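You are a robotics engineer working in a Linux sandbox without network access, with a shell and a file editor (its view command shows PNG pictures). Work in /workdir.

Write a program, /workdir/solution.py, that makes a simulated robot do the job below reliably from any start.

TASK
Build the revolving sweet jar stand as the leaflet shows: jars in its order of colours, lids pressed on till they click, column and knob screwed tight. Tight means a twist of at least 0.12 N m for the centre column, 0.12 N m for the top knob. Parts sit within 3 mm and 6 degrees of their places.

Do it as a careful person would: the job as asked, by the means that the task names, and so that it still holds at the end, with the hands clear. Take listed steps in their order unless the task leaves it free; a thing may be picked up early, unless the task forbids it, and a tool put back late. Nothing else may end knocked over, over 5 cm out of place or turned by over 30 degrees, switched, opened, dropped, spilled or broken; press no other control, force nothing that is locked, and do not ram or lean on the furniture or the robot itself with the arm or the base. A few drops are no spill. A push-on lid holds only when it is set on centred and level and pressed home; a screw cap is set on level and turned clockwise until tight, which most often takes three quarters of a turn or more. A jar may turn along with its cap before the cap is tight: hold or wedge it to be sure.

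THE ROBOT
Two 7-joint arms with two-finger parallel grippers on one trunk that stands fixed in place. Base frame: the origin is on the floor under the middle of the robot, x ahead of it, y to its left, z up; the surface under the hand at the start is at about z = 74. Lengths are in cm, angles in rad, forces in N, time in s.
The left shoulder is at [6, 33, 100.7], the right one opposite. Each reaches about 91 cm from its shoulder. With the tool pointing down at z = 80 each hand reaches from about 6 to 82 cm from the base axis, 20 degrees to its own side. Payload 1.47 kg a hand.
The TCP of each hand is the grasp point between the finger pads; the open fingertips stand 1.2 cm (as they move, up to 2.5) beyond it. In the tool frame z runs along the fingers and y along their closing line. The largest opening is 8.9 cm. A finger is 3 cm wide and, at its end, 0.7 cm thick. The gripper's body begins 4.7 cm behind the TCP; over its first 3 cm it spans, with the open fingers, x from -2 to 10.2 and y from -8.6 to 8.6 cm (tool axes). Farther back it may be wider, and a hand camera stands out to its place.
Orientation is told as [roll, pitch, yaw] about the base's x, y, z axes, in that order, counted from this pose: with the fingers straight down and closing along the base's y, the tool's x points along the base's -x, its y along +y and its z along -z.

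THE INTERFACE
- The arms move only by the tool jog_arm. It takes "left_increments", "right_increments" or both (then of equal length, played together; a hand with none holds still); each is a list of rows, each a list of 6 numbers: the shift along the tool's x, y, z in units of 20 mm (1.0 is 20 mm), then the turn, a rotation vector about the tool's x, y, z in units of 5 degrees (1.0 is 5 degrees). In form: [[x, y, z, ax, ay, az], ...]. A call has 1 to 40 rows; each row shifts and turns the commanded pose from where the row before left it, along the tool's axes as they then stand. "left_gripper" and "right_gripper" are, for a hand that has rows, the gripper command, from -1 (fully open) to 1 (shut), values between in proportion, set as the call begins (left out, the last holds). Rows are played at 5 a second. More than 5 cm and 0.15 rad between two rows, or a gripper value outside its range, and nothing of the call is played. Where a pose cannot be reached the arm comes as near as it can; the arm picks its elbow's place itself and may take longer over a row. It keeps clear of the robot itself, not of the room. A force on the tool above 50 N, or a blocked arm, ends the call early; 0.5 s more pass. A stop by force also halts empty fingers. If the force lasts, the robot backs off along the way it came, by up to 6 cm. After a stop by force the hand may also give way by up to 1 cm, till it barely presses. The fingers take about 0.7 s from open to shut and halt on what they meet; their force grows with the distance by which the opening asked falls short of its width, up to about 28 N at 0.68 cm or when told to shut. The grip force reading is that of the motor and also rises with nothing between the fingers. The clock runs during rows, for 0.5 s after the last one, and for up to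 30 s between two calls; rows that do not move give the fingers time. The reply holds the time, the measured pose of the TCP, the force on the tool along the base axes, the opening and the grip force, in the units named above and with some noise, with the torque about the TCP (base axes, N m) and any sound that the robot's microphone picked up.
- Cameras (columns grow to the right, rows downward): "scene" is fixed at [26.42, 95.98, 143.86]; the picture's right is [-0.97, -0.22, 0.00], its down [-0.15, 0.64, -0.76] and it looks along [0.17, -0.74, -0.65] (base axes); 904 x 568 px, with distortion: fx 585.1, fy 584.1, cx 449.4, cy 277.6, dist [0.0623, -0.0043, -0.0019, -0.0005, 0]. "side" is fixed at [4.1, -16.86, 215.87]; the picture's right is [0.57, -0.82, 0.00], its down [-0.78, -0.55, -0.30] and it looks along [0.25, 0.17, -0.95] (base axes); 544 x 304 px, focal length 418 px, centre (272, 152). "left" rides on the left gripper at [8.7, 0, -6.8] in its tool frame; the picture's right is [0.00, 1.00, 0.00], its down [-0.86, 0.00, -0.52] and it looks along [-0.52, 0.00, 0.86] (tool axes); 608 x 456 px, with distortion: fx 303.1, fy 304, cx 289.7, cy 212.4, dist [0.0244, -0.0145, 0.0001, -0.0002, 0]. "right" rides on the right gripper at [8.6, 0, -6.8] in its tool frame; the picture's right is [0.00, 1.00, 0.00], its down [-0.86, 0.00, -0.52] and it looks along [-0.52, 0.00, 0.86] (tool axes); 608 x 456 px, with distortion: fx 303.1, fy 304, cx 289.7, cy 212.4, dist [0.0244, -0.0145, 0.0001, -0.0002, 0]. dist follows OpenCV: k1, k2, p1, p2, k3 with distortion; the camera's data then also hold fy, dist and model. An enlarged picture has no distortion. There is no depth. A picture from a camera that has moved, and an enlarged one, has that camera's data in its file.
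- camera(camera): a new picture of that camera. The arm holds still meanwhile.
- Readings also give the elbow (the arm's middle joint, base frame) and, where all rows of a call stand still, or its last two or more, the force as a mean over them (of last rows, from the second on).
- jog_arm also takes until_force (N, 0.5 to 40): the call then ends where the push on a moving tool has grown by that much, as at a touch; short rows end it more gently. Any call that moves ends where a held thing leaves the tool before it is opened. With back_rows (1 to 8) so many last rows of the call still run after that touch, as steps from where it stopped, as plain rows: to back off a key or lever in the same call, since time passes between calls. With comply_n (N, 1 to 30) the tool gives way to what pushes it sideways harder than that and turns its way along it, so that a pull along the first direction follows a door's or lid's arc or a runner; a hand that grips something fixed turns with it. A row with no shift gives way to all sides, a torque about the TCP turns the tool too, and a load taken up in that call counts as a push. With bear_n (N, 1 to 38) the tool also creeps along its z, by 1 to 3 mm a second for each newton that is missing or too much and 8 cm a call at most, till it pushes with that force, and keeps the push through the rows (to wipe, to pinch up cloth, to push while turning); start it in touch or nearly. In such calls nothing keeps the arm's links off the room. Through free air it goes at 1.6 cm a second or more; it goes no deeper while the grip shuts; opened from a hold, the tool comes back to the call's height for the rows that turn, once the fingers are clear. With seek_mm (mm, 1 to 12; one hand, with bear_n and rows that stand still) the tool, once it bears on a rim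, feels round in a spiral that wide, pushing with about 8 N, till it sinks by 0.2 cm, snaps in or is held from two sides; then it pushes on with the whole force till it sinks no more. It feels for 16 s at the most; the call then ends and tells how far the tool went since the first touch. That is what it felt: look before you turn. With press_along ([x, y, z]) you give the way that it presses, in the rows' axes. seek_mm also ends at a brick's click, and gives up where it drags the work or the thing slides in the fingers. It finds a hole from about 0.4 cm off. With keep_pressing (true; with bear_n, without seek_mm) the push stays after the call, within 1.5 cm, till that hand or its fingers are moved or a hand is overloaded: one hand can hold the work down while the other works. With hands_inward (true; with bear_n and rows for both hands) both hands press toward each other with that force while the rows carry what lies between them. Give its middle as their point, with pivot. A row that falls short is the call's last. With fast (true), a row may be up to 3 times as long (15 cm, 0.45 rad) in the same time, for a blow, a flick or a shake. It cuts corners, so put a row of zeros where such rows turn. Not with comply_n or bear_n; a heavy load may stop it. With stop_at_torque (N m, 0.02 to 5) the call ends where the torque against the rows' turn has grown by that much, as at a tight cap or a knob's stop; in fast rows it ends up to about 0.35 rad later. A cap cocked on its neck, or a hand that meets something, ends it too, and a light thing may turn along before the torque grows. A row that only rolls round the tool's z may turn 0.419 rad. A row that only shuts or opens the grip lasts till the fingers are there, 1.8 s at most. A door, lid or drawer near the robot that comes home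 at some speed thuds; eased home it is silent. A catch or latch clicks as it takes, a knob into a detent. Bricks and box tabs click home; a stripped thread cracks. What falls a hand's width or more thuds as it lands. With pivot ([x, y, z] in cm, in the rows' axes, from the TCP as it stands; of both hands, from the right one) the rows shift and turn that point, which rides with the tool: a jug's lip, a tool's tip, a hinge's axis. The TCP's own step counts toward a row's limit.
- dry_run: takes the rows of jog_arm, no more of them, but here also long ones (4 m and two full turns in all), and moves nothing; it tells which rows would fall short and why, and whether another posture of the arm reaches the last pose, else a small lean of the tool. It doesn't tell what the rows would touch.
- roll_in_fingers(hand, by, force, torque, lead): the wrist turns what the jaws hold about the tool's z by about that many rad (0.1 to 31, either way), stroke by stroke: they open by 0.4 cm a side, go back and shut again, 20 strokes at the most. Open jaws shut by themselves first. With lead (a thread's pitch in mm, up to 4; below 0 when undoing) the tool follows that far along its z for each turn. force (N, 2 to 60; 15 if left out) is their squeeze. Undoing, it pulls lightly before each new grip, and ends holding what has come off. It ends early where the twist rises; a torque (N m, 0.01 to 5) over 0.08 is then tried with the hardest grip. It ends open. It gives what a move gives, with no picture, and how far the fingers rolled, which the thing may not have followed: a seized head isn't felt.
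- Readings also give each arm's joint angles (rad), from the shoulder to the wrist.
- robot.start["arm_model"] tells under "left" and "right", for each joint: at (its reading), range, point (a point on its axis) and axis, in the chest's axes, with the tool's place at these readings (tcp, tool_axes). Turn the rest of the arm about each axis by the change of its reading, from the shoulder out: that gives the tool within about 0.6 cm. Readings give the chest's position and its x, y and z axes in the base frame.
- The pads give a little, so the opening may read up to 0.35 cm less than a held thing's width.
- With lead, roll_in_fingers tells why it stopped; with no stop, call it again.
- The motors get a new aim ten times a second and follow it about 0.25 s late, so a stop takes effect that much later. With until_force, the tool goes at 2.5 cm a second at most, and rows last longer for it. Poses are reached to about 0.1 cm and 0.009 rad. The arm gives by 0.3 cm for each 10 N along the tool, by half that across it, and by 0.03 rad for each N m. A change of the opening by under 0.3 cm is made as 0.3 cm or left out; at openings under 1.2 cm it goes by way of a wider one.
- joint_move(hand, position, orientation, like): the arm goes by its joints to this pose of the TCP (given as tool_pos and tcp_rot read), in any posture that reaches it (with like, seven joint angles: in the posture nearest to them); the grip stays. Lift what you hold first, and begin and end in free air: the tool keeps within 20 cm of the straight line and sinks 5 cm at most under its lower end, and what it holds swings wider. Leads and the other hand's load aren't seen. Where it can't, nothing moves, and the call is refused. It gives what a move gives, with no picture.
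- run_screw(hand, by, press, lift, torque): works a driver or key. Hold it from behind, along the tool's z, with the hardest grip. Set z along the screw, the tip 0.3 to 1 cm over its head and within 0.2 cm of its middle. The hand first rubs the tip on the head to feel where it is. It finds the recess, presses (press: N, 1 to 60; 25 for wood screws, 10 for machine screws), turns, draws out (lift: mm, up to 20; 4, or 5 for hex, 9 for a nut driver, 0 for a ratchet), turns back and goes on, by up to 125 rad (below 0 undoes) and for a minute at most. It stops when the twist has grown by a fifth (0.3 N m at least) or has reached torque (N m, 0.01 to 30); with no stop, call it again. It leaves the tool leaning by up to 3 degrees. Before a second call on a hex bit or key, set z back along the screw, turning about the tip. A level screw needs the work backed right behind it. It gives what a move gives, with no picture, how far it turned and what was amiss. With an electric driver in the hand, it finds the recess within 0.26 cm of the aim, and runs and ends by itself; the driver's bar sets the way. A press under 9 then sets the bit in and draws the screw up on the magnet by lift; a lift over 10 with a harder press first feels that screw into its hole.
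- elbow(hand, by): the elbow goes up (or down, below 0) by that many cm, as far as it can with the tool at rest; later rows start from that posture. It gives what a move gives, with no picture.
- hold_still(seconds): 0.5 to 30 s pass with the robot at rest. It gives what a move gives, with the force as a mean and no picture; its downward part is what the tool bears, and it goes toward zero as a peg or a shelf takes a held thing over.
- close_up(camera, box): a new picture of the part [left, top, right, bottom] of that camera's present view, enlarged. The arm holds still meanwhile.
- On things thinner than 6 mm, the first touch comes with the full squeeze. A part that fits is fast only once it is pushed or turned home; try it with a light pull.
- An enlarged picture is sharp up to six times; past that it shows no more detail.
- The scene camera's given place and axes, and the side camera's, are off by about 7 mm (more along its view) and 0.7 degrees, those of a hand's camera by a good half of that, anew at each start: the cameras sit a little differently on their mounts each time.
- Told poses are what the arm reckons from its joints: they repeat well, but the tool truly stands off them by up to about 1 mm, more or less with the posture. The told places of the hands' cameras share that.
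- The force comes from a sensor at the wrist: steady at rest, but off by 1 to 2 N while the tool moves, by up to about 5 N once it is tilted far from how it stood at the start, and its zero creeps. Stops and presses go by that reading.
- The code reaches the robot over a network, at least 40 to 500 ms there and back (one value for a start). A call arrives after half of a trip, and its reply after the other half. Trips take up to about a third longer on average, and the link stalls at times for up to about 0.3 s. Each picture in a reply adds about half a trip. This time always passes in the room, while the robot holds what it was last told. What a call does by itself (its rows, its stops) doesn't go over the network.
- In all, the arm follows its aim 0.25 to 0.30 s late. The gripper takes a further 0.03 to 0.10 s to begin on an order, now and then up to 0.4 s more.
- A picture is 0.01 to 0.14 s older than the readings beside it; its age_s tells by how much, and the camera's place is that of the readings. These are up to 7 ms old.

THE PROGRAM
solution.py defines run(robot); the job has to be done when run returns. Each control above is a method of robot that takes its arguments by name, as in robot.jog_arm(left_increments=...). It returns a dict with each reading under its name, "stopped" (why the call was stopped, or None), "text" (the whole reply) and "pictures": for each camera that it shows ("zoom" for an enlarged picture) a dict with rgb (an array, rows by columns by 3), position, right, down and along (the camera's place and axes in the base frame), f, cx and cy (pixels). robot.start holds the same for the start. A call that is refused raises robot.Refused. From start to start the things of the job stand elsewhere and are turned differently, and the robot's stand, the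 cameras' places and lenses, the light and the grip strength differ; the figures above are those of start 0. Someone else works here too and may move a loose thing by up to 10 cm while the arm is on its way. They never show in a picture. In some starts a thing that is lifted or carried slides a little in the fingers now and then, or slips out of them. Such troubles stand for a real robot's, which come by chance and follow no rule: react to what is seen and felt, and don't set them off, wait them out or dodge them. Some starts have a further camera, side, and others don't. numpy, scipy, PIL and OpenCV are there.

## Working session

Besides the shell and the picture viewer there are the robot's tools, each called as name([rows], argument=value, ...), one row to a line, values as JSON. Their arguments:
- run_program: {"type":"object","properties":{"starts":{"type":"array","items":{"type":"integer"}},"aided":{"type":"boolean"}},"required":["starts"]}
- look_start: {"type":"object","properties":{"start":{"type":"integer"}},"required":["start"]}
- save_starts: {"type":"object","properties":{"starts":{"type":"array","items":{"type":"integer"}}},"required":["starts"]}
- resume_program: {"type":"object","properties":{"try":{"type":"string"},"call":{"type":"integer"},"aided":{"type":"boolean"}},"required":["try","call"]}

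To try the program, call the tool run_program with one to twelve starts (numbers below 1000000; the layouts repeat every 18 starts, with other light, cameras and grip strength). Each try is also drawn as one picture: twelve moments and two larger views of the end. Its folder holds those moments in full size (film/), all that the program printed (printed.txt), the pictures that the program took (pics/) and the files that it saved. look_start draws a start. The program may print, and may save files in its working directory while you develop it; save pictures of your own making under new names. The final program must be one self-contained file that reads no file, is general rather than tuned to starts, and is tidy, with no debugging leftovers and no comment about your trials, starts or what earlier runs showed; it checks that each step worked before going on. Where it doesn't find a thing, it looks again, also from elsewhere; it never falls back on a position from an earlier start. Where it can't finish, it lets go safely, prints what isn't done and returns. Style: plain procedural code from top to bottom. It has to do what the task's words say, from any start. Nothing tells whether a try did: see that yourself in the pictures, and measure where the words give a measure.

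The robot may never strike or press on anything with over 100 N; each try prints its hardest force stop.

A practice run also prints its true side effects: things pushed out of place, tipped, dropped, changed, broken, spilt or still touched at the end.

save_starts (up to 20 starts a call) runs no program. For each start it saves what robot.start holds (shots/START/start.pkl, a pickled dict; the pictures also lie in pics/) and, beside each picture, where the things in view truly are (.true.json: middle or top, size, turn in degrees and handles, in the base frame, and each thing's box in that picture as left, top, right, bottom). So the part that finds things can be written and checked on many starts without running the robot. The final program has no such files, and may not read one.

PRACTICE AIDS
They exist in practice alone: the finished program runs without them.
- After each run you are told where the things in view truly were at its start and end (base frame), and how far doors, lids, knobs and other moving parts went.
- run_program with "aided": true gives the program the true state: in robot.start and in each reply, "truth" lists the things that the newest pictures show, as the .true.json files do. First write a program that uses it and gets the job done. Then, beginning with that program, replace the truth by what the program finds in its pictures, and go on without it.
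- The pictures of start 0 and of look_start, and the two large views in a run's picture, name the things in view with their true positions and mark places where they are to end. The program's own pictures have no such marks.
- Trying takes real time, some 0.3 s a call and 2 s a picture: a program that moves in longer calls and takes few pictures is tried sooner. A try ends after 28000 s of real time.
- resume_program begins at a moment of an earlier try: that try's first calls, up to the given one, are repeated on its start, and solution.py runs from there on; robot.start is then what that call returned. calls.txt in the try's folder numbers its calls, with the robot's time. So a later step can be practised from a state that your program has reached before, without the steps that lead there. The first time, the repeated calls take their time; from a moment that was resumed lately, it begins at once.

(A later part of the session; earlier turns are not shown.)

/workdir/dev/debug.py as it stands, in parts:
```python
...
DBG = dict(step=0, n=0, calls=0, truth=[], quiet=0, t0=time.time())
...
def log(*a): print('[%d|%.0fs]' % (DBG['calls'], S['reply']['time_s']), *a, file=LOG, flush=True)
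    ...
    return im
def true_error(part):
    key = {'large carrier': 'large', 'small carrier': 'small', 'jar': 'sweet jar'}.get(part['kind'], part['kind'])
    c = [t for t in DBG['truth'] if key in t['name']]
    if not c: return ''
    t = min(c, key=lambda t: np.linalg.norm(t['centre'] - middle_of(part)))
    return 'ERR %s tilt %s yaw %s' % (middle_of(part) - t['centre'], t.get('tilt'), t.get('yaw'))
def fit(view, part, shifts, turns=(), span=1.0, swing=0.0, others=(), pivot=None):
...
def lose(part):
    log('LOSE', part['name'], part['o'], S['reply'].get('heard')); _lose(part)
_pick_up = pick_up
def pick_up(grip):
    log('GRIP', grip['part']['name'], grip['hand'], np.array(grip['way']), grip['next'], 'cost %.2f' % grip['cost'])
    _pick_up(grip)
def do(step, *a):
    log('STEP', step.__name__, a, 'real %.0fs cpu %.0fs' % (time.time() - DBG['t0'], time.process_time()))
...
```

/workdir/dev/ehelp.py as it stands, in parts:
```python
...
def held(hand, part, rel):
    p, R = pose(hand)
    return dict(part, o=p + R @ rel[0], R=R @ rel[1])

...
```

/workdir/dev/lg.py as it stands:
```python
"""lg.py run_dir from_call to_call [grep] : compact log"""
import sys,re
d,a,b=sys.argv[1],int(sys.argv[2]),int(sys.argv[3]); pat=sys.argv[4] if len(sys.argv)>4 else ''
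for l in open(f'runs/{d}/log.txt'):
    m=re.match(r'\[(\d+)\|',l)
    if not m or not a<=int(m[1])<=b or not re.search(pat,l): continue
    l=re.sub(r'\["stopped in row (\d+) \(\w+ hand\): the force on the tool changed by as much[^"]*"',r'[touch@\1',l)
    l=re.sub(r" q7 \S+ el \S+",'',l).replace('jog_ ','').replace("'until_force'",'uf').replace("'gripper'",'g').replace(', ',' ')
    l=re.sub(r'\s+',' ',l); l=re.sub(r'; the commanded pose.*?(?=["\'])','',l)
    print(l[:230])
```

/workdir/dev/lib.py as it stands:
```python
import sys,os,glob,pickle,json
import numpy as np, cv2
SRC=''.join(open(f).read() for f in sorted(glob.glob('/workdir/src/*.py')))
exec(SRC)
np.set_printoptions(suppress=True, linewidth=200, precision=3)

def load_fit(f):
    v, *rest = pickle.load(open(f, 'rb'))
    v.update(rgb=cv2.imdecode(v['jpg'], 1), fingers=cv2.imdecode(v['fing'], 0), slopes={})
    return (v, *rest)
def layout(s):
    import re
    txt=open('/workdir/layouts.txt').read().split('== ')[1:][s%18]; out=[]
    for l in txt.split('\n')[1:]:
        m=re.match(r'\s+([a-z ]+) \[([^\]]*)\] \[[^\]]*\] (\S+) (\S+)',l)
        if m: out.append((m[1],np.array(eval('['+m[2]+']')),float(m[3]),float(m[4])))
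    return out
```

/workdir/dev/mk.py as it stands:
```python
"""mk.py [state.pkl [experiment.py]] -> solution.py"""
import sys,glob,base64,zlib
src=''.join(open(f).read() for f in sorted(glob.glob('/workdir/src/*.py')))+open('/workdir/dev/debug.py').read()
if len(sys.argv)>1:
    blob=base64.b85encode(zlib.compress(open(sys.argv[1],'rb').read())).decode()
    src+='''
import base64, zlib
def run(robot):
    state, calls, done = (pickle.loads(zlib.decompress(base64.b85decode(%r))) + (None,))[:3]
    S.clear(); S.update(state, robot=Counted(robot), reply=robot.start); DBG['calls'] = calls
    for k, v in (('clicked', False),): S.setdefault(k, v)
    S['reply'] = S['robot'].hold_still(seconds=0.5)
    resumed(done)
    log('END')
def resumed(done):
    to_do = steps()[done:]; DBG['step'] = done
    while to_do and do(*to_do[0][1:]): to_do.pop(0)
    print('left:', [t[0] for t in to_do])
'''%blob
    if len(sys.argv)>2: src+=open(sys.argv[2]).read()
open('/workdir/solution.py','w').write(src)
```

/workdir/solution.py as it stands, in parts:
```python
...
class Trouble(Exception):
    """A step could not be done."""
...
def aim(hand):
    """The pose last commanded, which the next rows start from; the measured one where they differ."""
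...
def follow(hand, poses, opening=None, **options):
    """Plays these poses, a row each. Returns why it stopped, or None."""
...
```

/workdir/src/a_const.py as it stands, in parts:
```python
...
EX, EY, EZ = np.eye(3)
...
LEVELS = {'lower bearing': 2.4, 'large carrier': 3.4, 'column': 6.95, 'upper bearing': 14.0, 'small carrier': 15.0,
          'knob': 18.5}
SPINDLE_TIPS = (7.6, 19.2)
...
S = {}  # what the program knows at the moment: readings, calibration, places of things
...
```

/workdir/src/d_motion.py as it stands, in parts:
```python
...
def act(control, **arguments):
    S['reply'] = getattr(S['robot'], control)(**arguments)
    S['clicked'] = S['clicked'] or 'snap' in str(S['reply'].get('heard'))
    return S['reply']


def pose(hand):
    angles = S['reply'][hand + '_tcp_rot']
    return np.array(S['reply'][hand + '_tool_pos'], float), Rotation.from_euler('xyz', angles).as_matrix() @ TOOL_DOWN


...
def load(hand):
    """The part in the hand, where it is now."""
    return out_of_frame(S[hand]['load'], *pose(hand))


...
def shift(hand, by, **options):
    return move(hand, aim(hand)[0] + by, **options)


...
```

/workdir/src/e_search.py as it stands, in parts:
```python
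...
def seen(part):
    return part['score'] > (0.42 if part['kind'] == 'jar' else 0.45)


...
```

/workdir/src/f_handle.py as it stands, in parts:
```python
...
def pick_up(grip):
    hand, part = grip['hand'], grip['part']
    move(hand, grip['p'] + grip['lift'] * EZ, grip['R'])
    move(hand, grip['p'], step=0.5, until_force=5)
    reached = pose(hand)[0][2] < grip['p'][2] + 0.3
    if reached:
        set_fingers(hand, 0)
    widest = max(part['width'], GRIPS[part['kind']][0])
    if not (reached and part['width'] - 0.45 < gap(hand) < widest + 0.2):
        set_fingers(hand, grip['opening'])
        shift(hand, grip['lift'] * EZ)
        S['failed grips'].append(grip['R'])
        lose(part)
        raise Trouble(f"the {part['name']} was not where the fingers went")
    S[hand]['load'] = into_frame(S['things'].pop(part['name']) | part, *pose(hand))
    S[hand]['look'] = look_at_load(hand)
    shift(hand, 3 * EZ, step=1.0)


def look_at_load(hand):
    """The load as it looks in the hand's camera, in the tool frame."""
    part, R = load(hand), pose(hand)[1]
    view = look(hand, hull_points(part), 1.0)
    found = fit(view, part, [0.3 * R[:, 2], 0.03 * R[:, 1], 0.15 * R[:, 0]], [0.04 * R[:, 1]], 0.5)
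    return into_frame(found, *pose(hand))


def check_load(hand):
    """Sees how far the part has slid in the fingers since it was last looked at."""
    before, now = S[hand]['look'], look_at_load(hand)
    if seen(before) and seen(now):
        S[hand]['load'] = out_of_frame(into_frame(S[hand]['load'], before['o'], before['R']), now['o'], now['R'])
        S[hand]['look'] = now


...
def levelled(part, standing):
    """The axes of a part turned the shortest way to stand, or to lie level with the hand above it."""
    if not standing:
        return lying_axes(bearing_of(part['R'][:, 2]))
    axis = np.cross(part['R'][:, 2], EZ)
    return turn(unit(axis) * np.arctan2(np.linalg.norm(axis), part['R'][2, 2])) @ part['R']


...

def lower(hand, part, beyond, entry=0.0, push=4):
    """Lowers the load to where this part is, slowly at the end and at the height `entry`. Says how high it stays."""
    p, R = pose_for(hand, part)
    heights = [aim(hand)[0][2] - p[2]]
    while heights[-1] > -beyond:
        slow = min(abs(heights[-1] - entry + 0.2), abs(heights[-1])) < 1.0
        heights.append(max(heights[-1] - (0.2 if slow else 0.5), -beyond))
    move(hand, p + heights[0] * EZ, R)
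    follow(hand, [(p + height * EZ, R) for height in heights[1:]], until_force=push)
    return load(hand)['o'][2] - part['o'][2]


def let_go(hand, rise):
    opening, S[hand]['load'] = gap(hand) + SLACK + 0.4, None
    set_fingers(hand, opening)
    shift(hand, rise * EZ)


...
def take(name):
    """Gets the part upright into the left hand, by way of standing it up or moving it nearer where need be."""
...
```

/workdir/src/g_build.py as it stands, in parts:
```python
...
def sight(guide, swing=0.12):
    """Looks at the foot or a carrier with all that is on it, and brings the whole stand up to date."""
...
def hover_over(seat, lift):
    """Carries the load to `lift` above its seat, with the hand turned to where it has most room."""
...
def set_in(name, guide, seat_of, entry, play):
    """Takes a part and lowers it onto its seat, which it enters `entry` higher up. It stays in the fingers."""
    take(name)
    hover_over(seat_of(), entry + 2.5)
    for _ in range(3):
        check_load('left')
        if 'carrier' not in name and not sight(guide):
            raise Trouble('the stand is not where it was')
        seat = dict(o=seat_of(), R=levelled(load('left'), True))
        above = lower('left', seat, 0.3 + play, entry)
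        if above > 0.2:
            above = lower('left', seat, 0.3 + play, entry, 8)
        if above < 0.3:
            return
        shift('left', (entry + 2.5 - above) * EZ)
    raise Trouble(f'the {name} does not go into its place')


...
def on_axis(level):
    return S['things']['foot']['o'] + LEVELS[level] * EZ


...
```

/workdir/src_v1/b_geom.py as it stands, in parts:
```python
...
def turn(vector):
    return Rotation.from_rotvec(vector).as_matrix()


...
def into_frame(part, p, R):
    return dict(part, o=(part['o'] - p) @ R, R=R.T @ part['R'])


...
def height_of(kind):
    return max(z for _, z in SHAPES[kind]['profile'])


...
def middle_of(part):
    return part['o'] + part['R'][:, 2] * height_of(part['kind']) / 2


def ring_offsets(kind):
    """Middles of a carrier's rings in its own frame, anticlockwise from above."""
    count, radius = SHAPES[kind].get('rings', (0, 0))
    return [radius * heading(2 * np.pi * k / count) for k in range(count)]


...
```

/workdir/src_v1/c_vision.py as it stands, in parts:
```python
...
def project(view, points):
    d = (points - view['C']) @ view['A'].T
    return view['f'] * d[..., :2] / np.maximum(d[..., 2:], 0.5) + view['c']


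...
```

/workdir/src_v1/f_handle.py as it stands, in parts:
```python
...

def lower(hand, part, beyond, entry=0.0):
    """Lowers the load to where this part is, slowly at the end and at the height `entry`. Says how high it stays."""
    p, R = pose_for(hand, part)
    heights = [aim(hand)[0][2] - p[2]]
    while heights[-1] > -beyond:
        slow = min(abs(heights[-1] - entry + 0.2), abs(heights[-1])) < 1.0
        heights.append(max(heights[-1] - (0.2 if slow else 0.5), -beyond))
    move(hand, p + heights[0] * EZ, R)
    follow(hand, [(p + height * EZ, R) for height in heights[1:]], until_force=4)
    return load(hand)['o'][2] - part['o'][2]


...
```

```bash
cd /workdir && for s in 1 2 3 4 5 6; do echo == $s; python3 dev/lg.py 019_start$s 0 999 'LOAD' | grep -v knob | python3 -c "
import sys,re,numpy as np
for l in sys.stdin:
    v=[np.array([float(x) for x in g.split()]) for g in re.findall(r'\[([-0-9. e]+)\]',l)]
    if len(v)<4: print(l.strip()); continue
    if np.abs(v[0]).max()>.12 or np.abs(v[1]).max()>.03 or np.abs(v[2]).max()>.25 or np.abs(v[3][:2]).max()>.2: print(l.strip()[:200])
"; done
```

```text
== 1
[182|424s] LOAD purple jar slid(tool) [-0.04 -0. -0. ] rot [-0. 0.04 0. ] before ERR [-0. 0.03 0.06] tilt 1 yaw 116.0 after ERR [-0.03 0.06 0.06] tilt 1 yaw 116.0
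[201|457s] LOAD lid 1 slid(tool) [-0.03 0.02 -0.02] rot [0. 0. 0.] before ERR [ 17.48 -12.82 12.5 ] tilt 0 yaw 20.0 after ERR [ 17.47 -12.85 12.52] tilt 0 yaw 20.0
[247|535s] LOAD lid 3 slid(tool) [-0.01 -0.02 -0.02] rot [-0. 0.01 -0. ] before ERR [ 0.84 -8.47 3.25] tilt 0 yaw 121.0 after ERR [ 0.86 -8.47 3.27] tilt 0 yaw 121.0
[269|570s] LOAD lid 7 slid(tool) [-0.05 0.07 0.05] rot [ 0. -0.01 0. ] before ERR [ 9.67 -7.3 3.16] tilt 0 yaw 124.0 after ERR [ 9.58 -7.33 3.11] tilt 0 yaw 124.0
== 2
[206|431s] LOAD lid 3 slid(tool) [-0.02 -0. 0.02] rot [ 0. -0. -0.] before ERR [-8.65 -0.31 3.48] tilt 0 yaw 87.0 after ERR [-8.67 -0.3 3.46] tilt 0 yaw 87.0
[229|465s] LOAD lid 2 slid(tool) [-0.01 0.05 0.06] rot [ 0. -0. -0.] before ERR [-8.71 -8.5 3.24] tilt 0 yaw 86.0 after ERR [-8.76 -8.49 3.18] tilt 0 yaw 86.0
== 3
[75|176s] LOAD column slid(tool) [-0.61 0.01 0.84] rot [-0. 0.21 0. ] before ERR [-0.01 0.09 -0.08] tilt 1 yaw 91.0 after ERR [ 0.03 -0.92 -0.31] tilt 1 yaw 91.0
[179|474s] LOAD lid 1 slid(tool) [ 0.02 -0.01 0.01] rot [-0. -0. 0.] before ERR [ 17.22 -11.53 12.28] tilt 0 yaw 120.0 after ERR [ 17.23 -11.51 12.27] tilt 0 yaw 120.0
[201|516s] LOAD lid 6 slid(tool) [-0.02 0.01 -0.06] rot [-0. -0. 0.] before ERR [ 8.72 -11.37 12.41] tilt 0 yaw 120.0 after ERR [ 8.71 -11.35 12.47] tilt 0 yaw 120.0
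[245|602s] LOAD lid 3 slid(tool) [0.04 0.02 0.04] rot [-0. -0.01 0. ] before ERR [ 8.35 -0.32 3.29] tilt 0 yaw 140.0 after ERR [ 8.37 -0.36 3.25] tilt 0 yaw 140.0
== 4
[182|392s] LOAD lid 1 slid(tool) [ 0.08 -0.01 -0.01] rot [0. 0.01 0. ] before ERR [-19.67 -25.74 12.39] tilt 0 yaw 9.0 after ERR [-19.63 -25.68 12.4 ] tilt 0 yaw 9.0
[207|430s] LOAD lid 3 slid(tool) [-0.02 0.01 -0.02] rot [-0. -0. -0.] before ERR [ 0.75 -38.38 12.42] tilt 0 yaw 94.0 after ERR [ 0.74 -38.38 12.44] tilt 0 yaw 94.0
[253|499s] LOAD lid 2 slid(tool) [-0.01 -0.01 -0.11] rot [-0. -0.01 0. ] before ERR [8.26 0.49 3.22] tilt 0 yaw 23.0 after ERR [8.26 0.5 3.33] tilt 0 yaw 23.0
== 5
[106|277s] LOAD red jar slid(tool) [-0.11 0. 0.44] rot [0. 0. 0.] before ERR [ 0.14 -0.21 0.47] tilt 0 yaw -36.0 after ERR [ 0.16 -0.23 0.01] tilt 0 yaw -36.0
[216|470s] LOAD lid 4 slid(tool) [-0.04 -0.04 0. ] rot [-0. -0. -0.] before ERR [21.54 -5.16 12.42] tilt 0 yaw -20.0 after ERR [21.48 -5.16 12.41] tilt 0 yaw -20.0
[239|509s] LOAD lid 3 slid(tool) [-0.05 -0.02 0. ] rot [ 0. -0. -0.] before ERR [ 0.07 -0.34 0.08] tilt 0 yaw 154.0 after ERR [ 0.02 -0.31 0.08] tilt 0 yaw 154.0
[263|548s] LOAD lid 5 slid(tool) [-0.06 -0.03 -0.02] rot [-0. -0. -0.] before ERR [-0.06 -8.94 3.19] tilt 0 yaw 154.0 after ERR [-0.13 -8.92 3.2 ] tilt 0 yaw 154.0
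[288|589s] LOAD lid 2 slid(tool) [ 0.04 0.04 -0.01] rot [ 0. -0. 0.] before ERR [ 8.55 -8.92 3.21] tilt 0 yaw 159.0 after ERR [ 8.55 -8.97 3.22] tilt 0 yaw 159.0
[329|666s] LOAD bearing 1 slid(tool) [-0.03 0.04 -0.03] rot [0. 0. 0.] before ERR [-0.02 -0.25 -0. ] tilt 180 yaw -151.0 after ERR [-0.07 -0.25 0.03] tilt 180 yaw -151.0
[336|675s] LOAD bearing 1 slid(tool) [ 0.05 0. -0.05] rot [ 0. -0.02 -0. ] before ERR [-0.04 -0.24 0.07] tilt 179 yaw -151.0 after ERR [-0.01 -0.28 0.12] tilt 179 yaw -151.0
[343|685s] LOAD bearing 1 slid(tool) [-0.03 0.01 0.13] rot [0. 0.01 0. ] before ERR [-0.02 -0.25 0.12] tilt 179 yaw -156.0 after ERR [-0.05 -0.24 -0.01] tilt 179 yaw -156.0
== 6
[73|150s] LOAD bearing 1 slid(tool) [-0.05 -0.01 0.08] rot [ 0. -0.07 -0. ] before ERR [-0.13 0.15 -0.08] tilt 3 yaw -174.0 after ERR [-0.12 0.19 -0.16] tilt 3 yaw -174.0
[82|164s] LOAD bearing 1 slid(tool) [ 0.1 0.08 -0.1 ] rot [ 0. -0.04 0. ] before ERR [ 0.04 0.13 -0.21] tilt 3 yaw 172.0 after ERR [-0.06 0.06 -0.1 ] tilt 3 yaw 172.0
[261|600s] LOAD lid 5 slid(tool) [ 0.01 -0.01 -0.07] rot [ 0. -0. 0.] before ERR [18.68 -4.26 12.41] tilt 0 yaw 141.0 after ERR [18.68 -4.24 12.48] tilt 0 yaw 141.0
[283|636s] LOAD lid 4 slid(tool) [-0.07 0.01 -0. ] rot [ 0. 0. -0.] before ERR [10.22 -3.91 12.36] tilt 0 yaw 141.0 after ERR [10.15 -3.92 12.36] tilt 0 yaw 141.0
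[328|715s] LOAD lid 6 slid(tool) [-0.03 0.03 0.02] rot [-0. -0. 0.] before ERR [ 8.27 -0.63 3.24] tilt 0 yaw 147.0 after ERR [ 8.23 -0.62 3.22] tilt 0 yaw 147.0
```

```bash
cd /workdir && python3 dev/lg.py 019_start6 44 92 | cut -c1-200; python3 dev/lg.py 019_start3 66 82 'fit|GRIP|recog'
```

```text
[44|107s] SPOTTED purple jar 39,-33 0.56 MISSING [] 
[44|107s] STEP find_foot () real 170s cpu 34s 
[46|113s] l 14 [41.33 18.4 90.12] [-0.002 -0.005 2.747] F [-0.2 -0.1 0.3] gap 8.88 
[47|113s] fit f001_c47_foot o [41.27 18.42 74. ] d [-0.09 0.03 0. ] axis [0. 0. 1.] yaw 0.0 score 0.93 ERR [-0.03 -0.08 0. ] tilt 0 yaw 90.0 
[48|113s] fit f002_c48_foot o [41.27 18.41 74.04] d [ 0. -0.01 0.04] axis [0. 0. 1.] yaw 0.0 score 0.94 ERR [-0.03 -0.09 0.04] tilt 0 yaw 90.0 
[48|113s] STEP add_bearing ('lower bearing',) real 176s cpu 34s 
[50|119s] l 13 {g: -0.04} [53.99 11.68 82.65] [0.005 0.002 1.574] F [0.2 -0.1 0.1] gap 4.65 
[51|119s] fit f003_c51_bearing o [53.83 11.65 74.04] d [-0.09 0.03 0. ] axis [0. 0. 1.] yaw 0.0 score 0.95 ERR [-0.07 -0.05 0.04] tilt 0 yaw -175.0 
[51|119s] GRIP bearing 1 left [4.71 0. 0. ] build cost 0.75 
[52|120s] l 1 [53.72 11.65 82.65] [-0.002 -0.005 1.567] F [0.1 -0.1 0.1] gap 4.65 
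[53|124s] l 12 {uf: 5} [53.86 11.66 76.58] [-0.002 -0.005 1.566] F [-0.2 -0.4 -0.2] gap 4.65 
[54|125s] l 1 {g: 1.0} [53.97 11.62 76.67] [-0.007 0.002 1.567] F [0.0 0.0 0.1] gap 2.97 
[55|125s] fit f004_c55_bearing o [53.94 11.69 74.02] d [ 0.11 0.04 -0.03] axis [-0. -0.02 1. ] yaw 0.0 score 0.71 ERR [-0.06 0.08 -0.08] tilt 0 yaw -175.0 
[56|127s] l 3 [53.86 11.64 79.61] [-0.007 0.002 1.567] F [0.3 0.0 -0.2] gap 2.97 
[58|131s] l 13 [41.48 18.35 86.81] [-0.007 0.0 1.567] F [0.0 -0.3 -0.4] gap 2.97 
[59|131s] fit f005_c59_bearing o [41.46 18.49 84.11] d [ 0.12 0.1 -0.07] axis [-0. -0.03 1. ] yaw 0.0 score 0.71 ERR [-0.04 0.17 -0.09] tilt 0 yaw -175.0 
[59|131s] LOAD bearing 1 slid(tool) [-0.06 -0.01 0.05] rot [-0. -0.01 -0. ] before ERR [-0.16 0.09 -0.02] tilt 0 yaw -175.0 after ERR [-0.15 0.14 -0.06] tilt 0 yaw -175.0 
[60|131s] fit f006_c60_foot o [41.29 18.47 74.04] d [0.01 0.07 0. ] axis [0. 0. 1.] yaw 0.0 score 0.97 ERR [-0.01 -0.03 0.04] tilt 0 yaw 90.0 
[61|133s] l 1 [41.5 18.35 86.81] [-0.002 0.007 1.567] F [0.1 -0.1 -0.1] gap 2.97 
[62|137s] l 25 {uf: 4} [41.39 18.41 82.99] [-0.012 0.007 1.565] F [-0.3 0.0 0.1] gap 2.97 [touch@15] 
[63|138s] l 1 [41.37 18.42 82.97] [-0.005 0.007 1.571] F [0.0 0.3 -0.2] gap 2.97 
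[64|140s] l 12 {uf: 8} [41.36 18.44 82.94] [-0.007 0.007 1.569] F [-0.2 0.3 0.0] gap 2.97 [touch@2] 
[65|141s] l 2 [41.37 18.38 86.83] [-0.007 0.007 1.571] F [0.4 0.0 -0.1] gap 2.97 
[66|141s] fit f007_c66_bearing o [41.4 18.53 84.09] d [ 0.16 0.07 -0.06] axis [ 0. -0.03 1. ] yaw 0.2 score 0.68 ERR [-0. 0.11 -0.11] tilt 1 yaw -175.0 
[66|141s] LOAD bearing 1 slid(tool) [-0.02 -0.05 0.04] rot [-0. -0.01 -0. ] before ERR [-0.16 0.06 -0.04] tilt 1 yaw -175.0 after ERR [-0.11 0.08 -0.08] tilt 1 yaw -175.0 
[67|141s] fit f008_c67_foot o [41.29 18.46 74.04] d [ 0.01 -0.01 0. ] axis [0. 0. 1.] yaw 0.0 score 0.97 ERR [-0.01 -0.04 0.04] tilt 0 yaw 90.0 
[68|143s] l 1 [41.4 18.36 86.8] [-0.007 0.019 1.571] F [0.0 0.0 -0.3] gap 2.97 
[69|146s] l 25 {uf: 4} [41.43 18.37 84.07] [-0.005 0.018 1.569] F [-0.2 0.3 0.2] gap 2.97 [touch@10] 
[70|147s] l 1 [41.46 18.38 84.1] [-0.007 0.024 1.575] F [-0.1 -0.2 0.1] gap 2.97 
[71|149s] l 18 {uf: 8} [41.33 18.37 82.96] [-0.007 0.024 1.575] F [-0.1 -0.3 -0.4] gap 2.97 [touch@7] 
[72|150s] l 2 [41.26 18.39 86.93] [-0.006 0.024 1.574] F [0.0 -0.1 -0.3] gap 2.97 
[73|150s] fit f009_c73_bearing o [41.29 18.57 84.12] d [ 0.12 0.12 -0.1 ] axis [ 0. -0.08 1. ] yaw 0.4 score 0.66 ERR [-0.01 0.23 -0.19] tilt 3 yaw -174.0 
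[73|150s] LOAD bearing 1 slid(tool) [-0.05 -0.01 0.08] rot [ 0. -0.07 -0. ] before ERR [-0.13 0.15 -0.08] tilt 3 yaw -174.0 after ERR [-0.12 0.19 -0.16] tilt 3 yaw -174.0 
[74|150s] fit f010_c74_foot o [41.3 18.45 74.04] d [ 0.01 -0.01 0. ] axis [0. 0. 1.] yaw 0.0 score 0.95 ERR [-0. 0.05 0.04] tilt 0 yaw 90.0 
[75|152s] l 1 [41.39 18.43 86.88] [-0.006 0.087 1.574] F [-0.1 0.0 -0.2] gap 2.97 
[76|156s] l 25 {uf: 4} [41.42 18.55 83.04] [-0.01 0.093 1.574] F [-0.3 0.1 0.4] gap 2.97 [touch@15] 
[77|157s] l 1 [41.36 18.51 83.03] [-0.01 0.093 1.574] F [0.0 0.7 0.4] gap 2.97 
[78|159s] l 12 {uf: 8} [41.36 18.55 82.96] [-0.01 0.092 1.572] F [0.1 -0.3 -0.2] gap 2.97 [touch@3] 
[79|160s] l 2 [41.38 18.54 86.96] [-0.002 0.093 1.574] F [0.4 0.1 -0.3] gap 2.97 
[79|160s] TROUBLE Trouble('the bearing 1 does not go into its place') 
[81|164s] l 13 [54.11 9.95 79.89] [-0.012 0.088 1.311] F [0.1 -0.3 -0.2] gap 2.97 
[82|164s] fit f011_c82_bearing o [54.06 9.9 77.18] d [ 0.02 -0.03 0.09] axis [-0.02 -0.06 1. ] yaw -14.6 score 0.87 ERR [ 0.05 0.06 -0.12] tilt 3 yaw 172.0 
[82|164s] LOAD bearing 1 slid(tool) [ 0.1 0.08 -0.1 ] rot [ 0. -0.04 0. ] before ERR [ 0.04 0.13 -0.21] tilt 3 yaw 172.0 after ERR [-0.06 0.06 -0.1 ] tilt 3 yaw 172.0 
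[83|166s] l 1 [54.15 10.13 79.86] [-0.009 0.135 1.311] F [0.0 -0.3 -0.4] gap 2.97 
[84|169s] l 11 {uf: 4} [54.24 10.23 76.68] [-0.007 0.135 1.311] F [0.1 -0.2 0.5] gap 2.97 [touch@11] 
[85|170s] l 1 {g: -0.12} [54.24 10.23 76.67] [-0.007 0.135 1.311] F [0.2 -0.3 0.1] gap 4.97 
[86|171s] l 2 [54.18 10.24 80.7] [-0.007 0.135 1.311] F [0.4 -0.2 0.2] gap 4.97 
[88|174s] l 7 {g: -0.04} [54.03 9.95 82.69] [0.007 0.002 1.044] F [0.3 -0.1 0.3] gap 4.55 
[89|174s] fit f012_c89_bearing o [54.21 9.97 74.04] d [ 0.21 -0.03 0. ] axis [0. 0. 1.] yaw -14.6 score 0.99 ERR [-0.09 -0.03 0.04] tilt 0 yaw 172.0 
[89|174s] GRIP bearing 1 left [4.19 0. 0. ] build cost 0.74 
[90|176s] l 1 [54.17 10.03 82.59] [-0.003 -0.003 1.044] F [0.2 -0.3 0.2] gap 4.55 
[91|179s] l 12 {uf: 5} [54.21 10.01 76.74] [-0.003 -0.003 1.044] F [0.2 0.0 0.1] gap 4.55 
[92|180s] l 1 {g: 1.0} [54.21 10.0 76.77] [-0.004 -0.004 1.053] F [0.5 -0.2 0.6] gap 2.76 
[66|159s] fit f012_c66_column o [72.16 33.15 75.55] d [ 0.1 -0.29 0. ] axis [-0.85 -0.52 0. ] yaw -148.5 score 0.61 ERR [-0.01 -0.04 -0.05] tilt 90 yaw -149.0 
[66|159s] recognise [72.11 33.23 75.55] [-0.82 -0.57 0. ] score 0.43 
[66|159s] GRIP column left [3.14 0.85 0. ] stand up cost 1.29 
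[70|166s] fit f013_c70_column o [72.06 33.05 75.22] d [-0.1 -0.11 -0.33] axis [-0.83 -0.51 0.21] yaw -148.6 score 0.65 ERR [0.01 0.02 0.94] tilt 90 yaw -61.0 
[75|176s] fit f014_c75_column o [66.08 39.95 77. ] d [ 0.05 -0.05 -0.02] axis [-0.01 -0. 1. ] yaw -88.4 score 0.71 ERR [ 0.04 0.04 -0.1 ] tilt 1 yaw 91.0 
[82|192s] fit f015_c82_column o [66.09 39.65 73.98] d [ 0.09 -0.35 0. ] axis [-0. -0. 1.] yaw -88.3 score 0.77 ERR [-0.01 0.05 -0.02] tilt 0 yaw 91.0 
[82|192s] recognise [66.09 39.65 73.98] [0. 0. 1.] score 0.76 
[82|192s] GRIP column left [0. 0. 0.] build cost 0.38 
```

```bash
cd /workdir && ls runs/019_start3/f0[01]*column.jpg runs/019_start5/f0[67]*bearing.jpg; python3 dev/lg.py 019_start5 308 345 'fit|touch|LOSE|SPOT|l 1[0-9]|heard' | cut -c1-200
```

```text
runs/019_start3/f012_c66_column.jpg
runs/019_start3/f013_c70_column.jpg
runs/019_start3/f014_c75_column.jpg
runs/019_start3/f015_c82_column.jpg
runs/019_start3/f016_c86_column.jpg
runs/019_start3/f017_c90_column.jpg
runs/019_start5/f068_c306_bearing.jpg
runs/019_start5/f069_c310_bearing.jpg
runs/019_start5/f070_c321_bearing.jpg
runs/019_start5/f071_c325_bearing.jpg
runs/019_start5/f072_c329_bearing.jpg
runs/019_start5/f074_c336_bearing.jpg
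runs/019_start5/f076_c343_bearing.jpg
[308|626s] r 12 {uf: 5} [67.89 -12.44 76.57] [0.002 -0.002 -1.569] F [0.6 0.5 -0.6] gap 4.56 
[309|628s] r 1 {g: 1.0} [67.87 -12.42 76.62] [0.003 -0.002 -1.569] F [0.4 0.3 0.8] gap 2.91 
[310|628s] fit f069_c310_bearing o [ 67.86 -12.59 73.98] d [-0.08 -0.08 -0.06] axis [-0. 0.02 1. ] yaw -0.0 score 0.88 ERR [-0.04 -0.18 -0.02] tilt 0 yaw -166.0 
[311|630s] r 3 [67.9 -12.47 79.62] [0.002 -0.002 -1.569] F [0.7 0.6 -0.5] gap 2.91 
[313|633s] r 20 [52.33 6.38 84.2] [0.005 -0.002 -1.206] F [0.4 0.1 -0.1] gap 0.0 ['stopped in row 13 (right hand): the held thing left the tool'] 
[313|633s] LOSE bearing 1 [52.43 6.32 81.62] None 
[315|641s] r 33 [37.6 -50.28 109.97] [0.002 0.0 2.143] F [0.5 1.2 -0.3] gap 0.0 
[317|647s] l 23 {g: -1.0} [54.62 9.67 101.01] [-0.002 0.002 -2.163] F [0.5 -0.4 -0.1] gap 8.88 
[318|647s] SPOTTED bearing 1 55,11 1.00 MISSING [] 
[320|653s] l 18 {g: -0.04} [55.31 10.65 82.61] [-0.002 -0.002 2.356] F [0.5 0.2 -0.3] gap 4.61 
[321|653s] fit f070_c321_bearing o [55.39 10.59 74.04] d [ 0.07 -0.07 0. ] axis [0. 0. 1.] yaw 0.0 score 0.96 ERR [ 0.59 -18.11 -2.36] tilt 0 yaw -160.0 
[322|655s] l 1 [55.34 10.54 82.61] [-0.002 -0.002 2.356] F [0.4 0.0 0.1] gap 4.64 
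[323|658s] l 12 {uf: 5} [55.36 10.71 76.68] [-0.002 -0.002 2.356] F [0.4 -0.1 -0.3] gap 4.61 
[324|659s] l 1 {g: 1.0} [55.37 10.73 76.71] [-0.002 -0.002 2.356] F [0.7 0.0 -0.1] gap 2.88 
[325|659s] fit f071_c325_bearing o [55.42 10.74 73.92] d [ 0.03 0.15 -0.12] axis [ 0.01 -0.01 1. ] yaw 0.0 score 0.84 ERR [-0.07 -0.06 -0.08] tilt 180 yaw -151.0 
[326|661s] l 3 [55.43 10.68 79.7] [-0.002 -0.002 2.356] F [0.4 0.2 -0.2] gap 2.88 
[328|666s] l 19 [54.86 28.79 98.37] [-0.002 -0.002 2.356] F [0.6 0.1 -0.6] gap 2.88 
[329|666s] fit f072_c329_bearing o [54.86 28.8 95.61] d [-0.02 0.14 -0.09] axis [ 0.01 -0.01 1. ] yaw 0.0 score 0.95 ERR [-0.04 -0.11 -0.09] tilt 180 yaw -151.0 
[330|666s] fit f073_c330_foot o [54.88 28.47 74.04] d [ 0.08 -0.1 0. ] axis [0. 0. 1.] yaw 0.0 score 0.73 ERR [ 0.08 -0.23 0.04] tilt 0 yaw -105.0 
[331|668s] l 1 [54.85 28.52 98.36] [0.0 -0.002 2.356] F [0.3 -0.2 -0.6] gap 2.88 
[332|672s] l 25 {uf: 4} [54.95 28.64 94.69] [0.0 -0.002 2.356] F [-0.2 -0.6 0.3] gap 2.88 [touch@15] 
[333|673s] l 1 [54.87 28.7 94.73] [-0.005 -0.012 2.356] F [0.4 -0.1 -0.3] gap 2.88 
[334|674s] l 13 {uf: 8} [54.86 28.57 94.59] [0.0 -0.002 2.356] F [0.3 -0.2 -0.7] gap 2.88 [touch@3] 
[335|675s] l 2 [54.89 28.6 98.41] [0.0 -0.002 2.356] F [0.1 -0.2 -0.7] gap 2.88 
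[336|675s] fit f074_c336_bearing o [54.91 28.57 95.7 ] d [ 0.05 0.12 -0.07] axis [ 0.02 -0.02 1. ] yaw 0.0 score 0.88 ERR [ 0.02 -0.14 -0. ] tilt 179 yaw -151.0 
[337|675s] fit f075_c337_foot o [54.87 28.47 74.04] d [-0.01 -0. 0. ] axis [0. 0. 1.] yaw 0.0 score 0.76 ERR [ 0.07 -0.23 0.04] tilt 0 yaw -105.0 
[338|677s] l 1 [54.94 28.7 98.4] [0.002 0.018 2.356] F [0.4 -0.1 -0.6] gap 2.88 
[339|681s] l 26 {uf: 4} [54.85 28.59 94.64] [-0.005 0.014 2.356] F [-0.1 -0.4 -0.5] gap 2.85 [touch@15] 
[340|682s] l 1 [54.82 28.69 94.7] [-0.007 0.016 2.356] F [0.4 -1.2 0.3] gap 2.85 
[341|683s] l 13 {uf: 8} [54.84 28.76 94.73] [-0.007 0.016 2.356] F [-0.1 -0.6 0.4] gap 2.75 [touch@4] 
[342|685s] l 2 [54.84 28.75 98.21] [-0.007 0.014 2.356] F [0.7 -0.1 -0.6] gap 2.75 
[343|685s] fit f076_c343_bearing o [54.88 28.71 95.37] d [ 0.01 0.15 -0.25] axis [-0. -0. 1.] yaw 0.0 score 0.94 ERR [-0.02 -0.09 -0.13] tilt 179 yaw -156.0 
[344|685s] fit f077_c344_foot o [54.87 28.47 74.04] d [-0. -0.01 0. ] axis [0. 0. 1.] yaw 0.0 score 0.70 ERR [ 0.07 -0.23 0.04] tilt 0 yaw -105.0 
[345|687s] l 1 [54.94 28.7 98.18] [0.0 0.005 2.356] F [0.6 -0.2 -0.6] gap 2.75 
```

```bash
cd /workdir && python3 - <<'EOF'
exec(open('dev/lib.py').read())
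ims=[]
for f in ['019_start5/f068_c306_bearing','019_start5/f070_c321_bearing','019_start5/f069_c310_bearing','019_start5/f071_c325_bearing']:
    v=load_fit('runs/'+f+'.pkl'); u=project(v[0],middle_of(v[-1])).astype(int); r=int(2.4*v[0]['f']/np.linalg.norm(v[0]['C']-v[-1]['o']))
    im=cv2.getRectSubPix(v[0]['rgb'],(2*r,2*r),tuple(float(a) for a in u))[:,:,::-1]
    ims.append(cv2.resize(im,(300,300),interpolation=cv2.INTER_CUBIC))
cv2.imwrite('v/s.jpg',np.hstack(ims))
EOF
```

```text
(no output)
```

View /workdir/v/s.jpg

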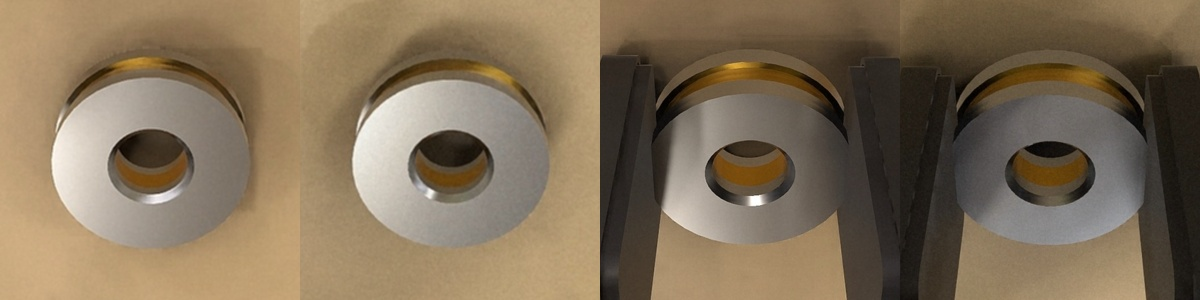

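```bash
cd /workdir && python3 - <<'EOF'
def sub(f, a, b):
    s=open(f).read(); assert s.count(a)==1, (f,a,s.count(a)); open(f,'w').write(s.replace(a,b))
sub('src/a_const.py',"'knob': 18.5}","'knob': 18.8}")
sub('src/f_handle.py',"""    S[hand]['load'] = into_frame(S['things'].pop(part['name']) | part, *pose(hand))
    S[hand]['look'] = look_at_load(hand)
""","""    held = into_frame(S['things'].pop(part['name']) | part, *pose(hand))
    axis = held['R'][:, 2]
    held.update(o=held['o'] * [1, 0, 1], R=turn(np.cross(axis, axis * [1, 0, 1])) @ held['R'])
    S[hand]['load'] = held
    first = look_at_load(hand)
    S[hand]['look'] = first if seen(first) and alike(first, held, 0.35) else dict(held, score=1.0)
""")
sub('src/b_geom.py',"def ring_offsets(",'''def alike(a, b, tolerance):
    """Whether two parts are in the same place, at both ends of their axes."""
    return all(np.linalg.norm(a['o'] - b['o'] + (a['R'] - b['R'])[:, 2] * z) < tolerance for z in (0, height_of(a['kind'])))


def ring_offsets(''')
EOF
cat > dev/e13.py <<'EOF'
def resumed(done):
    take('bearing 1'); hover_over(on_axis('lower bearing'), 5.2 + 2.5)
    for n, (off, how) in enumerate([((.0,0),'seek'),((.17,0),'seek'),((-.17,0),'seek'),((0,.17),'seek'),((0,-.25),'seek'),((.17,0),'comply'),((0,.2),'comply'),((-.25,0),'comply'),((.45,0),'seek')]):
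        check_load('left'); sight('foot')
        seat = dict(o=on_axis('lower bearing') + [*off, 0], R=levelled(load('left'), True))
        above = lower('left', seat, 0.3, 5.2)
        log('TRY', off, how, 'above %.2f' % above)
        for k in range(2):
            if above < .3: break
            if how == 'seek':
                r = act('jog_arm', left_increments=[[0] * 6] * 2, bear_n=8, seek_mm=4)
            else:
                r = act('jog_arm', left_increments=[[0] * 6] * 6, bear_n=8, comply_n=1.5)
            S['left'].pop('aim')
            l = load('left'); seat = dict(o=np.r_[l['o'][:2], seat['o'][2]], R=l['R'])
            above = lower('left', seat, 0.3, 5.2)
            log('THEN above %.2f' % above, 'off', l['o'] - on_axis('lower bearing'))
        shift('left', (7.7 - above) * EZ, step=1.0)
EOF
python3 dev/mk.py runs/019_start6/state_0048.pkl dev/e13.py
```

```text
(no output)
```

resume_program(try="019_start6", call=48, aided=true)

```text
start 6: the program ran to its end; ended at 281 s after 77 calls; force stops 0; side effects: cj bearing2 is still touched; picture: runs/020_start6/film.png
truly, at the start (base frame, cm): jar stand foot middle [41.3, 18.5, 77.8], turned 90.0 degrees; thrust bearing middle [45.6, 4.9, 74.5], turned -39.0 degrees; large jar carrier middle [42.4, 37.2, 75.5], turned -91.0 degrees; red sweet jar middle [47.2, 62.0, 77.1], turned 19.0 degrees; yellow sweet jar middle [25.8, -6.5, 77.1], turned -139.0 degrees; green sweet jar middle [35.4, 56.4, 77.1], turned 77.0 degrees; purple sweet jar middle [39.6, -32.9, 77.1], turned -31.0 degrees; thrust bearing middle [53.9, 11.7, 74.5], turned -175.0 degrees; small jar carrier middle [43.9, -11.4, 75.5], turned -2.0 degrees; orange sweet jar middle [26.5, 37.9,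 77.1], turned -147.0 degrees; blue sweet jar middle [28.8, -16.2, 77.1], turned -33.0 degrees; white sweet jar middle [53.4, -31.6, 77.1], turned 93.0 degrees; centre column middle [56.9, 21.1, 75.6], turned 169.0 degrees; top knob middle [62.5, 34.1, 75.3], turned -28.0 degrees; jar lid middle [30.5, 66.6, 75.3], turned 178.0 degrees; jar lid middle [27.1, 26.7, 75.3], turned 141.0 degrees
truly, at the end (base frame, cm): jar stand foot middle [41.2, 18.4, 77.8], turned 90.0 degrees; thrust bearing middle [45.6, 4.9, 74.5], turned -39.0 degrees; large jar carrier middle [42.4, 37.2, 75.5], turned -91.0 degrees; red sweet jar middle [47.2, 62.0, 77.1], turned 19.0 degrees; yellow sweet jar middle [25.8, -6.5, 77.1], turned -139.0 degrees; green sweet jar middle [35.4, 56.4, 77.1], turned 77.0 degrees; purple sweet jar middle [39.6, -32.9, 77.1], turned -31.0 degrees; thrust bearing middle [41.2, 18.3, 84.7], turned -171.0 degrees; small jar carrier middle [43.9, -11.4, 75.5], turned -2.0 degrees; orange sweet jar middle [26.5, 37.9, 77.1], turned -147.0 degrees; blue sweet jar middle [28.8, -16.2, 77.1], turned -33.0 degrees; white sweet jar middle [53.4, -31.6, 77.1], turned 93.0 degrees; centre column middle [56.9, 21.1, 75.6], turned 169.0 degrees; top knob middle [62.5, 34.1, 75.3], turned -28.0 degrees; jar lid middle [30.5, 66.6, 75.3], turned 178.0 degrees; jar lid middle [27.1, 26.7, 75.3], turned 141.0 degrees
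```

```bash
cd /workdir && python3 dev/lg.py 020_start6 60 200 'TRY|THEN|bear_n|touch|LOAD' | cut -c1-230; grep seek runs/020_start6/log.txt | head -3 | sed -E 's/.*el [0-9/]*//'
```

```text
[60|132s] LOAD bearing 1 slid(tool) [-0.1 -0.03 0.09] rot [-0. -0.01 -0. ] before ERR [-0.05 -0.02 0.07] tilt 0 yaw -175.0 after ERR [-0.02 0.07 -0.02] tilt 0 yaw -175.0 
[63|141s] TRY (0.0 0) seek above -0.07 
[65|143s] LOAD bearing 1 slid(tool) [-0.06 -0.02 0. ] rot [-0. -0.01 -0. ] before ERR [-0.01 0.07 -0.1 ] tilt 0 yaw -175.0 after ERR [ 0.01 0.12 -0.1 ] tilt 0 yaw -175.0 
[68|149s] TRY (0.17 0) seek above 3.93 
[69|154s] l 2 {'bear_n': 8 'seek_mm': 4} [41.31 18.36 79.1] [-0.002 0.015 1.571] F [-0.1 -0.1 0.2] gap 2.97 ['the left tool went since the first touch: [-0.07 -0.02 -3.94]' 'stopped in row 2 (left hand): it sank and bears again or
[71|156s] THEN above -0.06 off [ 0.09 0.07 -0.06] 
[73|158s] LOAD bearing 1 slid(tool) [-0. 0. 0.06] rot [-0. -0.01 -0. ] before ERR [-0.01 0.09 -0.08] tilt 0 yaw -175.0 after ERR [-0.01 0.09 -0.14] tilt 0 yaw -175.0 
[76|165s] TRY (-0.17 0) seek above 3.90 
[77|186s] l 2 {'bear_n': 8 'seek_mm': 4} [41.27 18.36 79.1] [0.014 0.035 1.574] F [-10.2 3.4 12.7] gap 2.97 ['the left tool went since the first touch: [-0.01 -0.01 0.0]'] 
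[79|189s] THEN above -0.14 off [-0.01 -0. -0.12] 
[81|192s] LOAD bearing 1 slid(tool) [ 0.04 0.05 -0.01] rot [-0. -0.02 -0. ] before ERR [ 0.01 0.11 -0.04] tilt 0 yaw -173.0 after ERR [-0.04 0.07 -0.03] tilt 0 yaw -173.0 
[84|200s] TRY (0 0.17) seek above -0.13 
[86|202s] LOAD bearing 1 slid(tool) [ 0.02 -0.03 -0.03] rot [0. 0. 0.] before ERR [-0.01 0.02 -0.06] tilt 1 yaw -173.0 after ERR [ 0.02 0. -0.04] tilt 1 yaw -173.0 
[89|207s] TRY (0 -0.25) seek above 5.04 
[90|214s] l 2 {'bear_n': 8 'seek_mm': 4} [41.17 18.32 79.08] [0.005 0.04 1.572] F [0.1 0.3 0.2] gap 2.97 ['the left tool went since the first touch: [0.02 0.11 -4.04]' 'stopped in row 2 (left hand): it sank and bears again or is h
[92|216s] THEN above -0.11 off [ 0.05 -0.05 -0.11] 
[94|219s] LOAD bearing 1 slid(tool) [-0.01 -0.01 0.01] rot [-0. -0. -0.] before ERR [-0.03 0.07 -0.05] tilt 0 yaw -172.0 after ERR [-0.02 0.08 -0.06] tilt 0 yaw -172.0 
[97|225s] TRY (0.17 0) comply above 3.80 
[98|227s] l 6 {'bear_n': 8 'comply_n': 1.5} [41.24 18.37 81.03] [0.005 0.042 1.572] F [0.2 0.0 -0.2] gap 2.97 
[100|231s] THEN above -0.11 off [ 0.13 -0. 1.83] 
[102|233s] LOAD bearing 1 slid(tool) [ 0.01 0.02 -0.02] rot [-0. -0. -0.] before ERR [0. 0. 0.] tilt 0 yaw -172.0 after ERR [-0.02 -0.01 0.03] tilt 0 yaw -172.0 
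[105|241s] TRY (0 0.2) comply above 0.46 
[106|243s] l 6 {'bear_n': 8 'comply_n': 1.5} [41.19 18.47 79.1] [-0.002 0.049 1.573] F [0.6 0.3 6.3] gap 2.97 
[108|246s] THEN above -0.08 off [ 0.07 0.09 -0.08] 
[110|248s] LOAD bearing 1 slid(tool) [-0.01 0.07 -0.01] rot [-0. -0.01 -0. ] before ERR [ 0.06 0.01 -0.04] tilt 0 yaw -171.0 after ERR [-0.01 0.01 -0.03] tilt 0 yaw -171.0 
[113|256s] TRY (-0.25 0) comply above 0.62 
[114|258s] l 6 {'bear_n': 8 'comply_n': 1.5} [41.15 18.36 79.09] [0.0 0.054 1.572] F [1.3 1.3 6.2] gap 2.97 
[116|260s] THEN above -0.09 off [-0.05 -0.04 -0.07] 
[118|262s] LOAD bearing 1 slid(tool) [ 0. -0.07 -0.03] rot [-0. -0. -0.] before ERR [-0.07 0.02 -0.03] tilt 0 yaw -171.0 after ERR [-0. 0.02 -0. ] tilt 0 yaw -171.0 
[121|267s] TRY (0.45 0) seek above 5.19 
[122|276s] l 2 {'bear_n': 8 'seek_mm': 4} [41.13 18.32 79.07] [0.005 0.047 1.571] F [-0.1 0.3 0.7] gap 2.97 ['the left tool went since the first touch: [-0.53 0.0 -5.24]' 'stopped in row 2 (left hand): it sank and bears again or i
[124|279s] THEN above -0.06 off [-0.02 -0.05 -0.06] 
[63|141s] TRY (0.0, 0) seek above -0.07
[68|149s] TRY (0.17, 0) seek above 3.93
 ['the left tool went since the first touch: [-0.07, -0.02, -3.94]', 'stopped in row 2 (left hand): it sank and bears again, or is held from two sides; the commanded pose is now the measured one']
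```

```bash
cd /workdir && python3 - <<'EOF'
def sub(f, a, b):
    s=open(f).read(); assert s.count(a)==1, (f,a,s.count(a)); open(f,'w').write(s.replace(a,b))
sub('src/f_handle.py',"def lower(hand, part, beyond, entry=0.0, push=4):","def lower(hand, part, beyond, entry=0.0):")
sub('src/f_handle.py',"until_force=push)","until_force=4)")
sub('src/f_handle.py',"def let_go(",'''def ease_in(hand, seat, beyond, entry):
    """Lowers the load onto its seat; where it catches, it may slide or feel its way in. Says how high it stays."""
    above = lower(hand, seat, beyond, entry)
    for way in (dict(comply_n=1.5), dict(comply_n=1.5), dict(seek_mm=4), dict(comply_n=1.5)):
        if above < 0.25 or above > entry + 0.6:
            break
        follow(hand, [aim(hand)] * 6, bear_n=8, **way)
        shift(hand, 0.1 * EZ)
        part = load(hand)
        above = lower(hand, dict(part, o=np.r_[part['o'][:2], seat['o'][2]]), beyond)
    return above


def let_go(''')
sub('src/g_build.py',"""        above = lower('left', seat, 0.3 + play, entry)
        if above > 0.2:
            above = lower('left', seat, 0.3 + play, entry, 8)
        if above < 0.3:
            return
        shift('left', (entry + 2.5 - above) * EZ)
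""","""        above = ease_in('left', seat, 0.3 + play, entry)
        if above < 0.3:
            return
        if shift('left', (entry + 2.5 - above) * EZ, step=0.3, until_force=10):
            raise Trouble(f'the {name} is stuck')
""")
s=open('dev/debug.py').read()
s=s.replace("def true_error(part):\n","def true_error(part):\n")
s=s.replace("    return 'ERR %s tilt","    if np.linalg.norm(t['centre'] - middle_of(part)) > 6: return 'ERR?'\n    return 'ERR %s tilt")
s=s.replace("    _pick_up(grip)\n","    try: _pick_up(grip)\n    finally: DBG['lift'] = S['reply']['time_s']\n")
s=s.replace("log('LOSE', part['name'], part['o'], S['reply'].get('heard'))","log('LOSE', part['name'], part['o'], S['reply'].get('heard'), 'since lift %.1f' % (S['reply']['time_s'] - DBG.get('lift', 0)))")
open('dev/debug.py','w').write(s)
EOF
python3 dev/mk.py && python3 -m py_compile solution.py && echo ok
```

```text
ok
```

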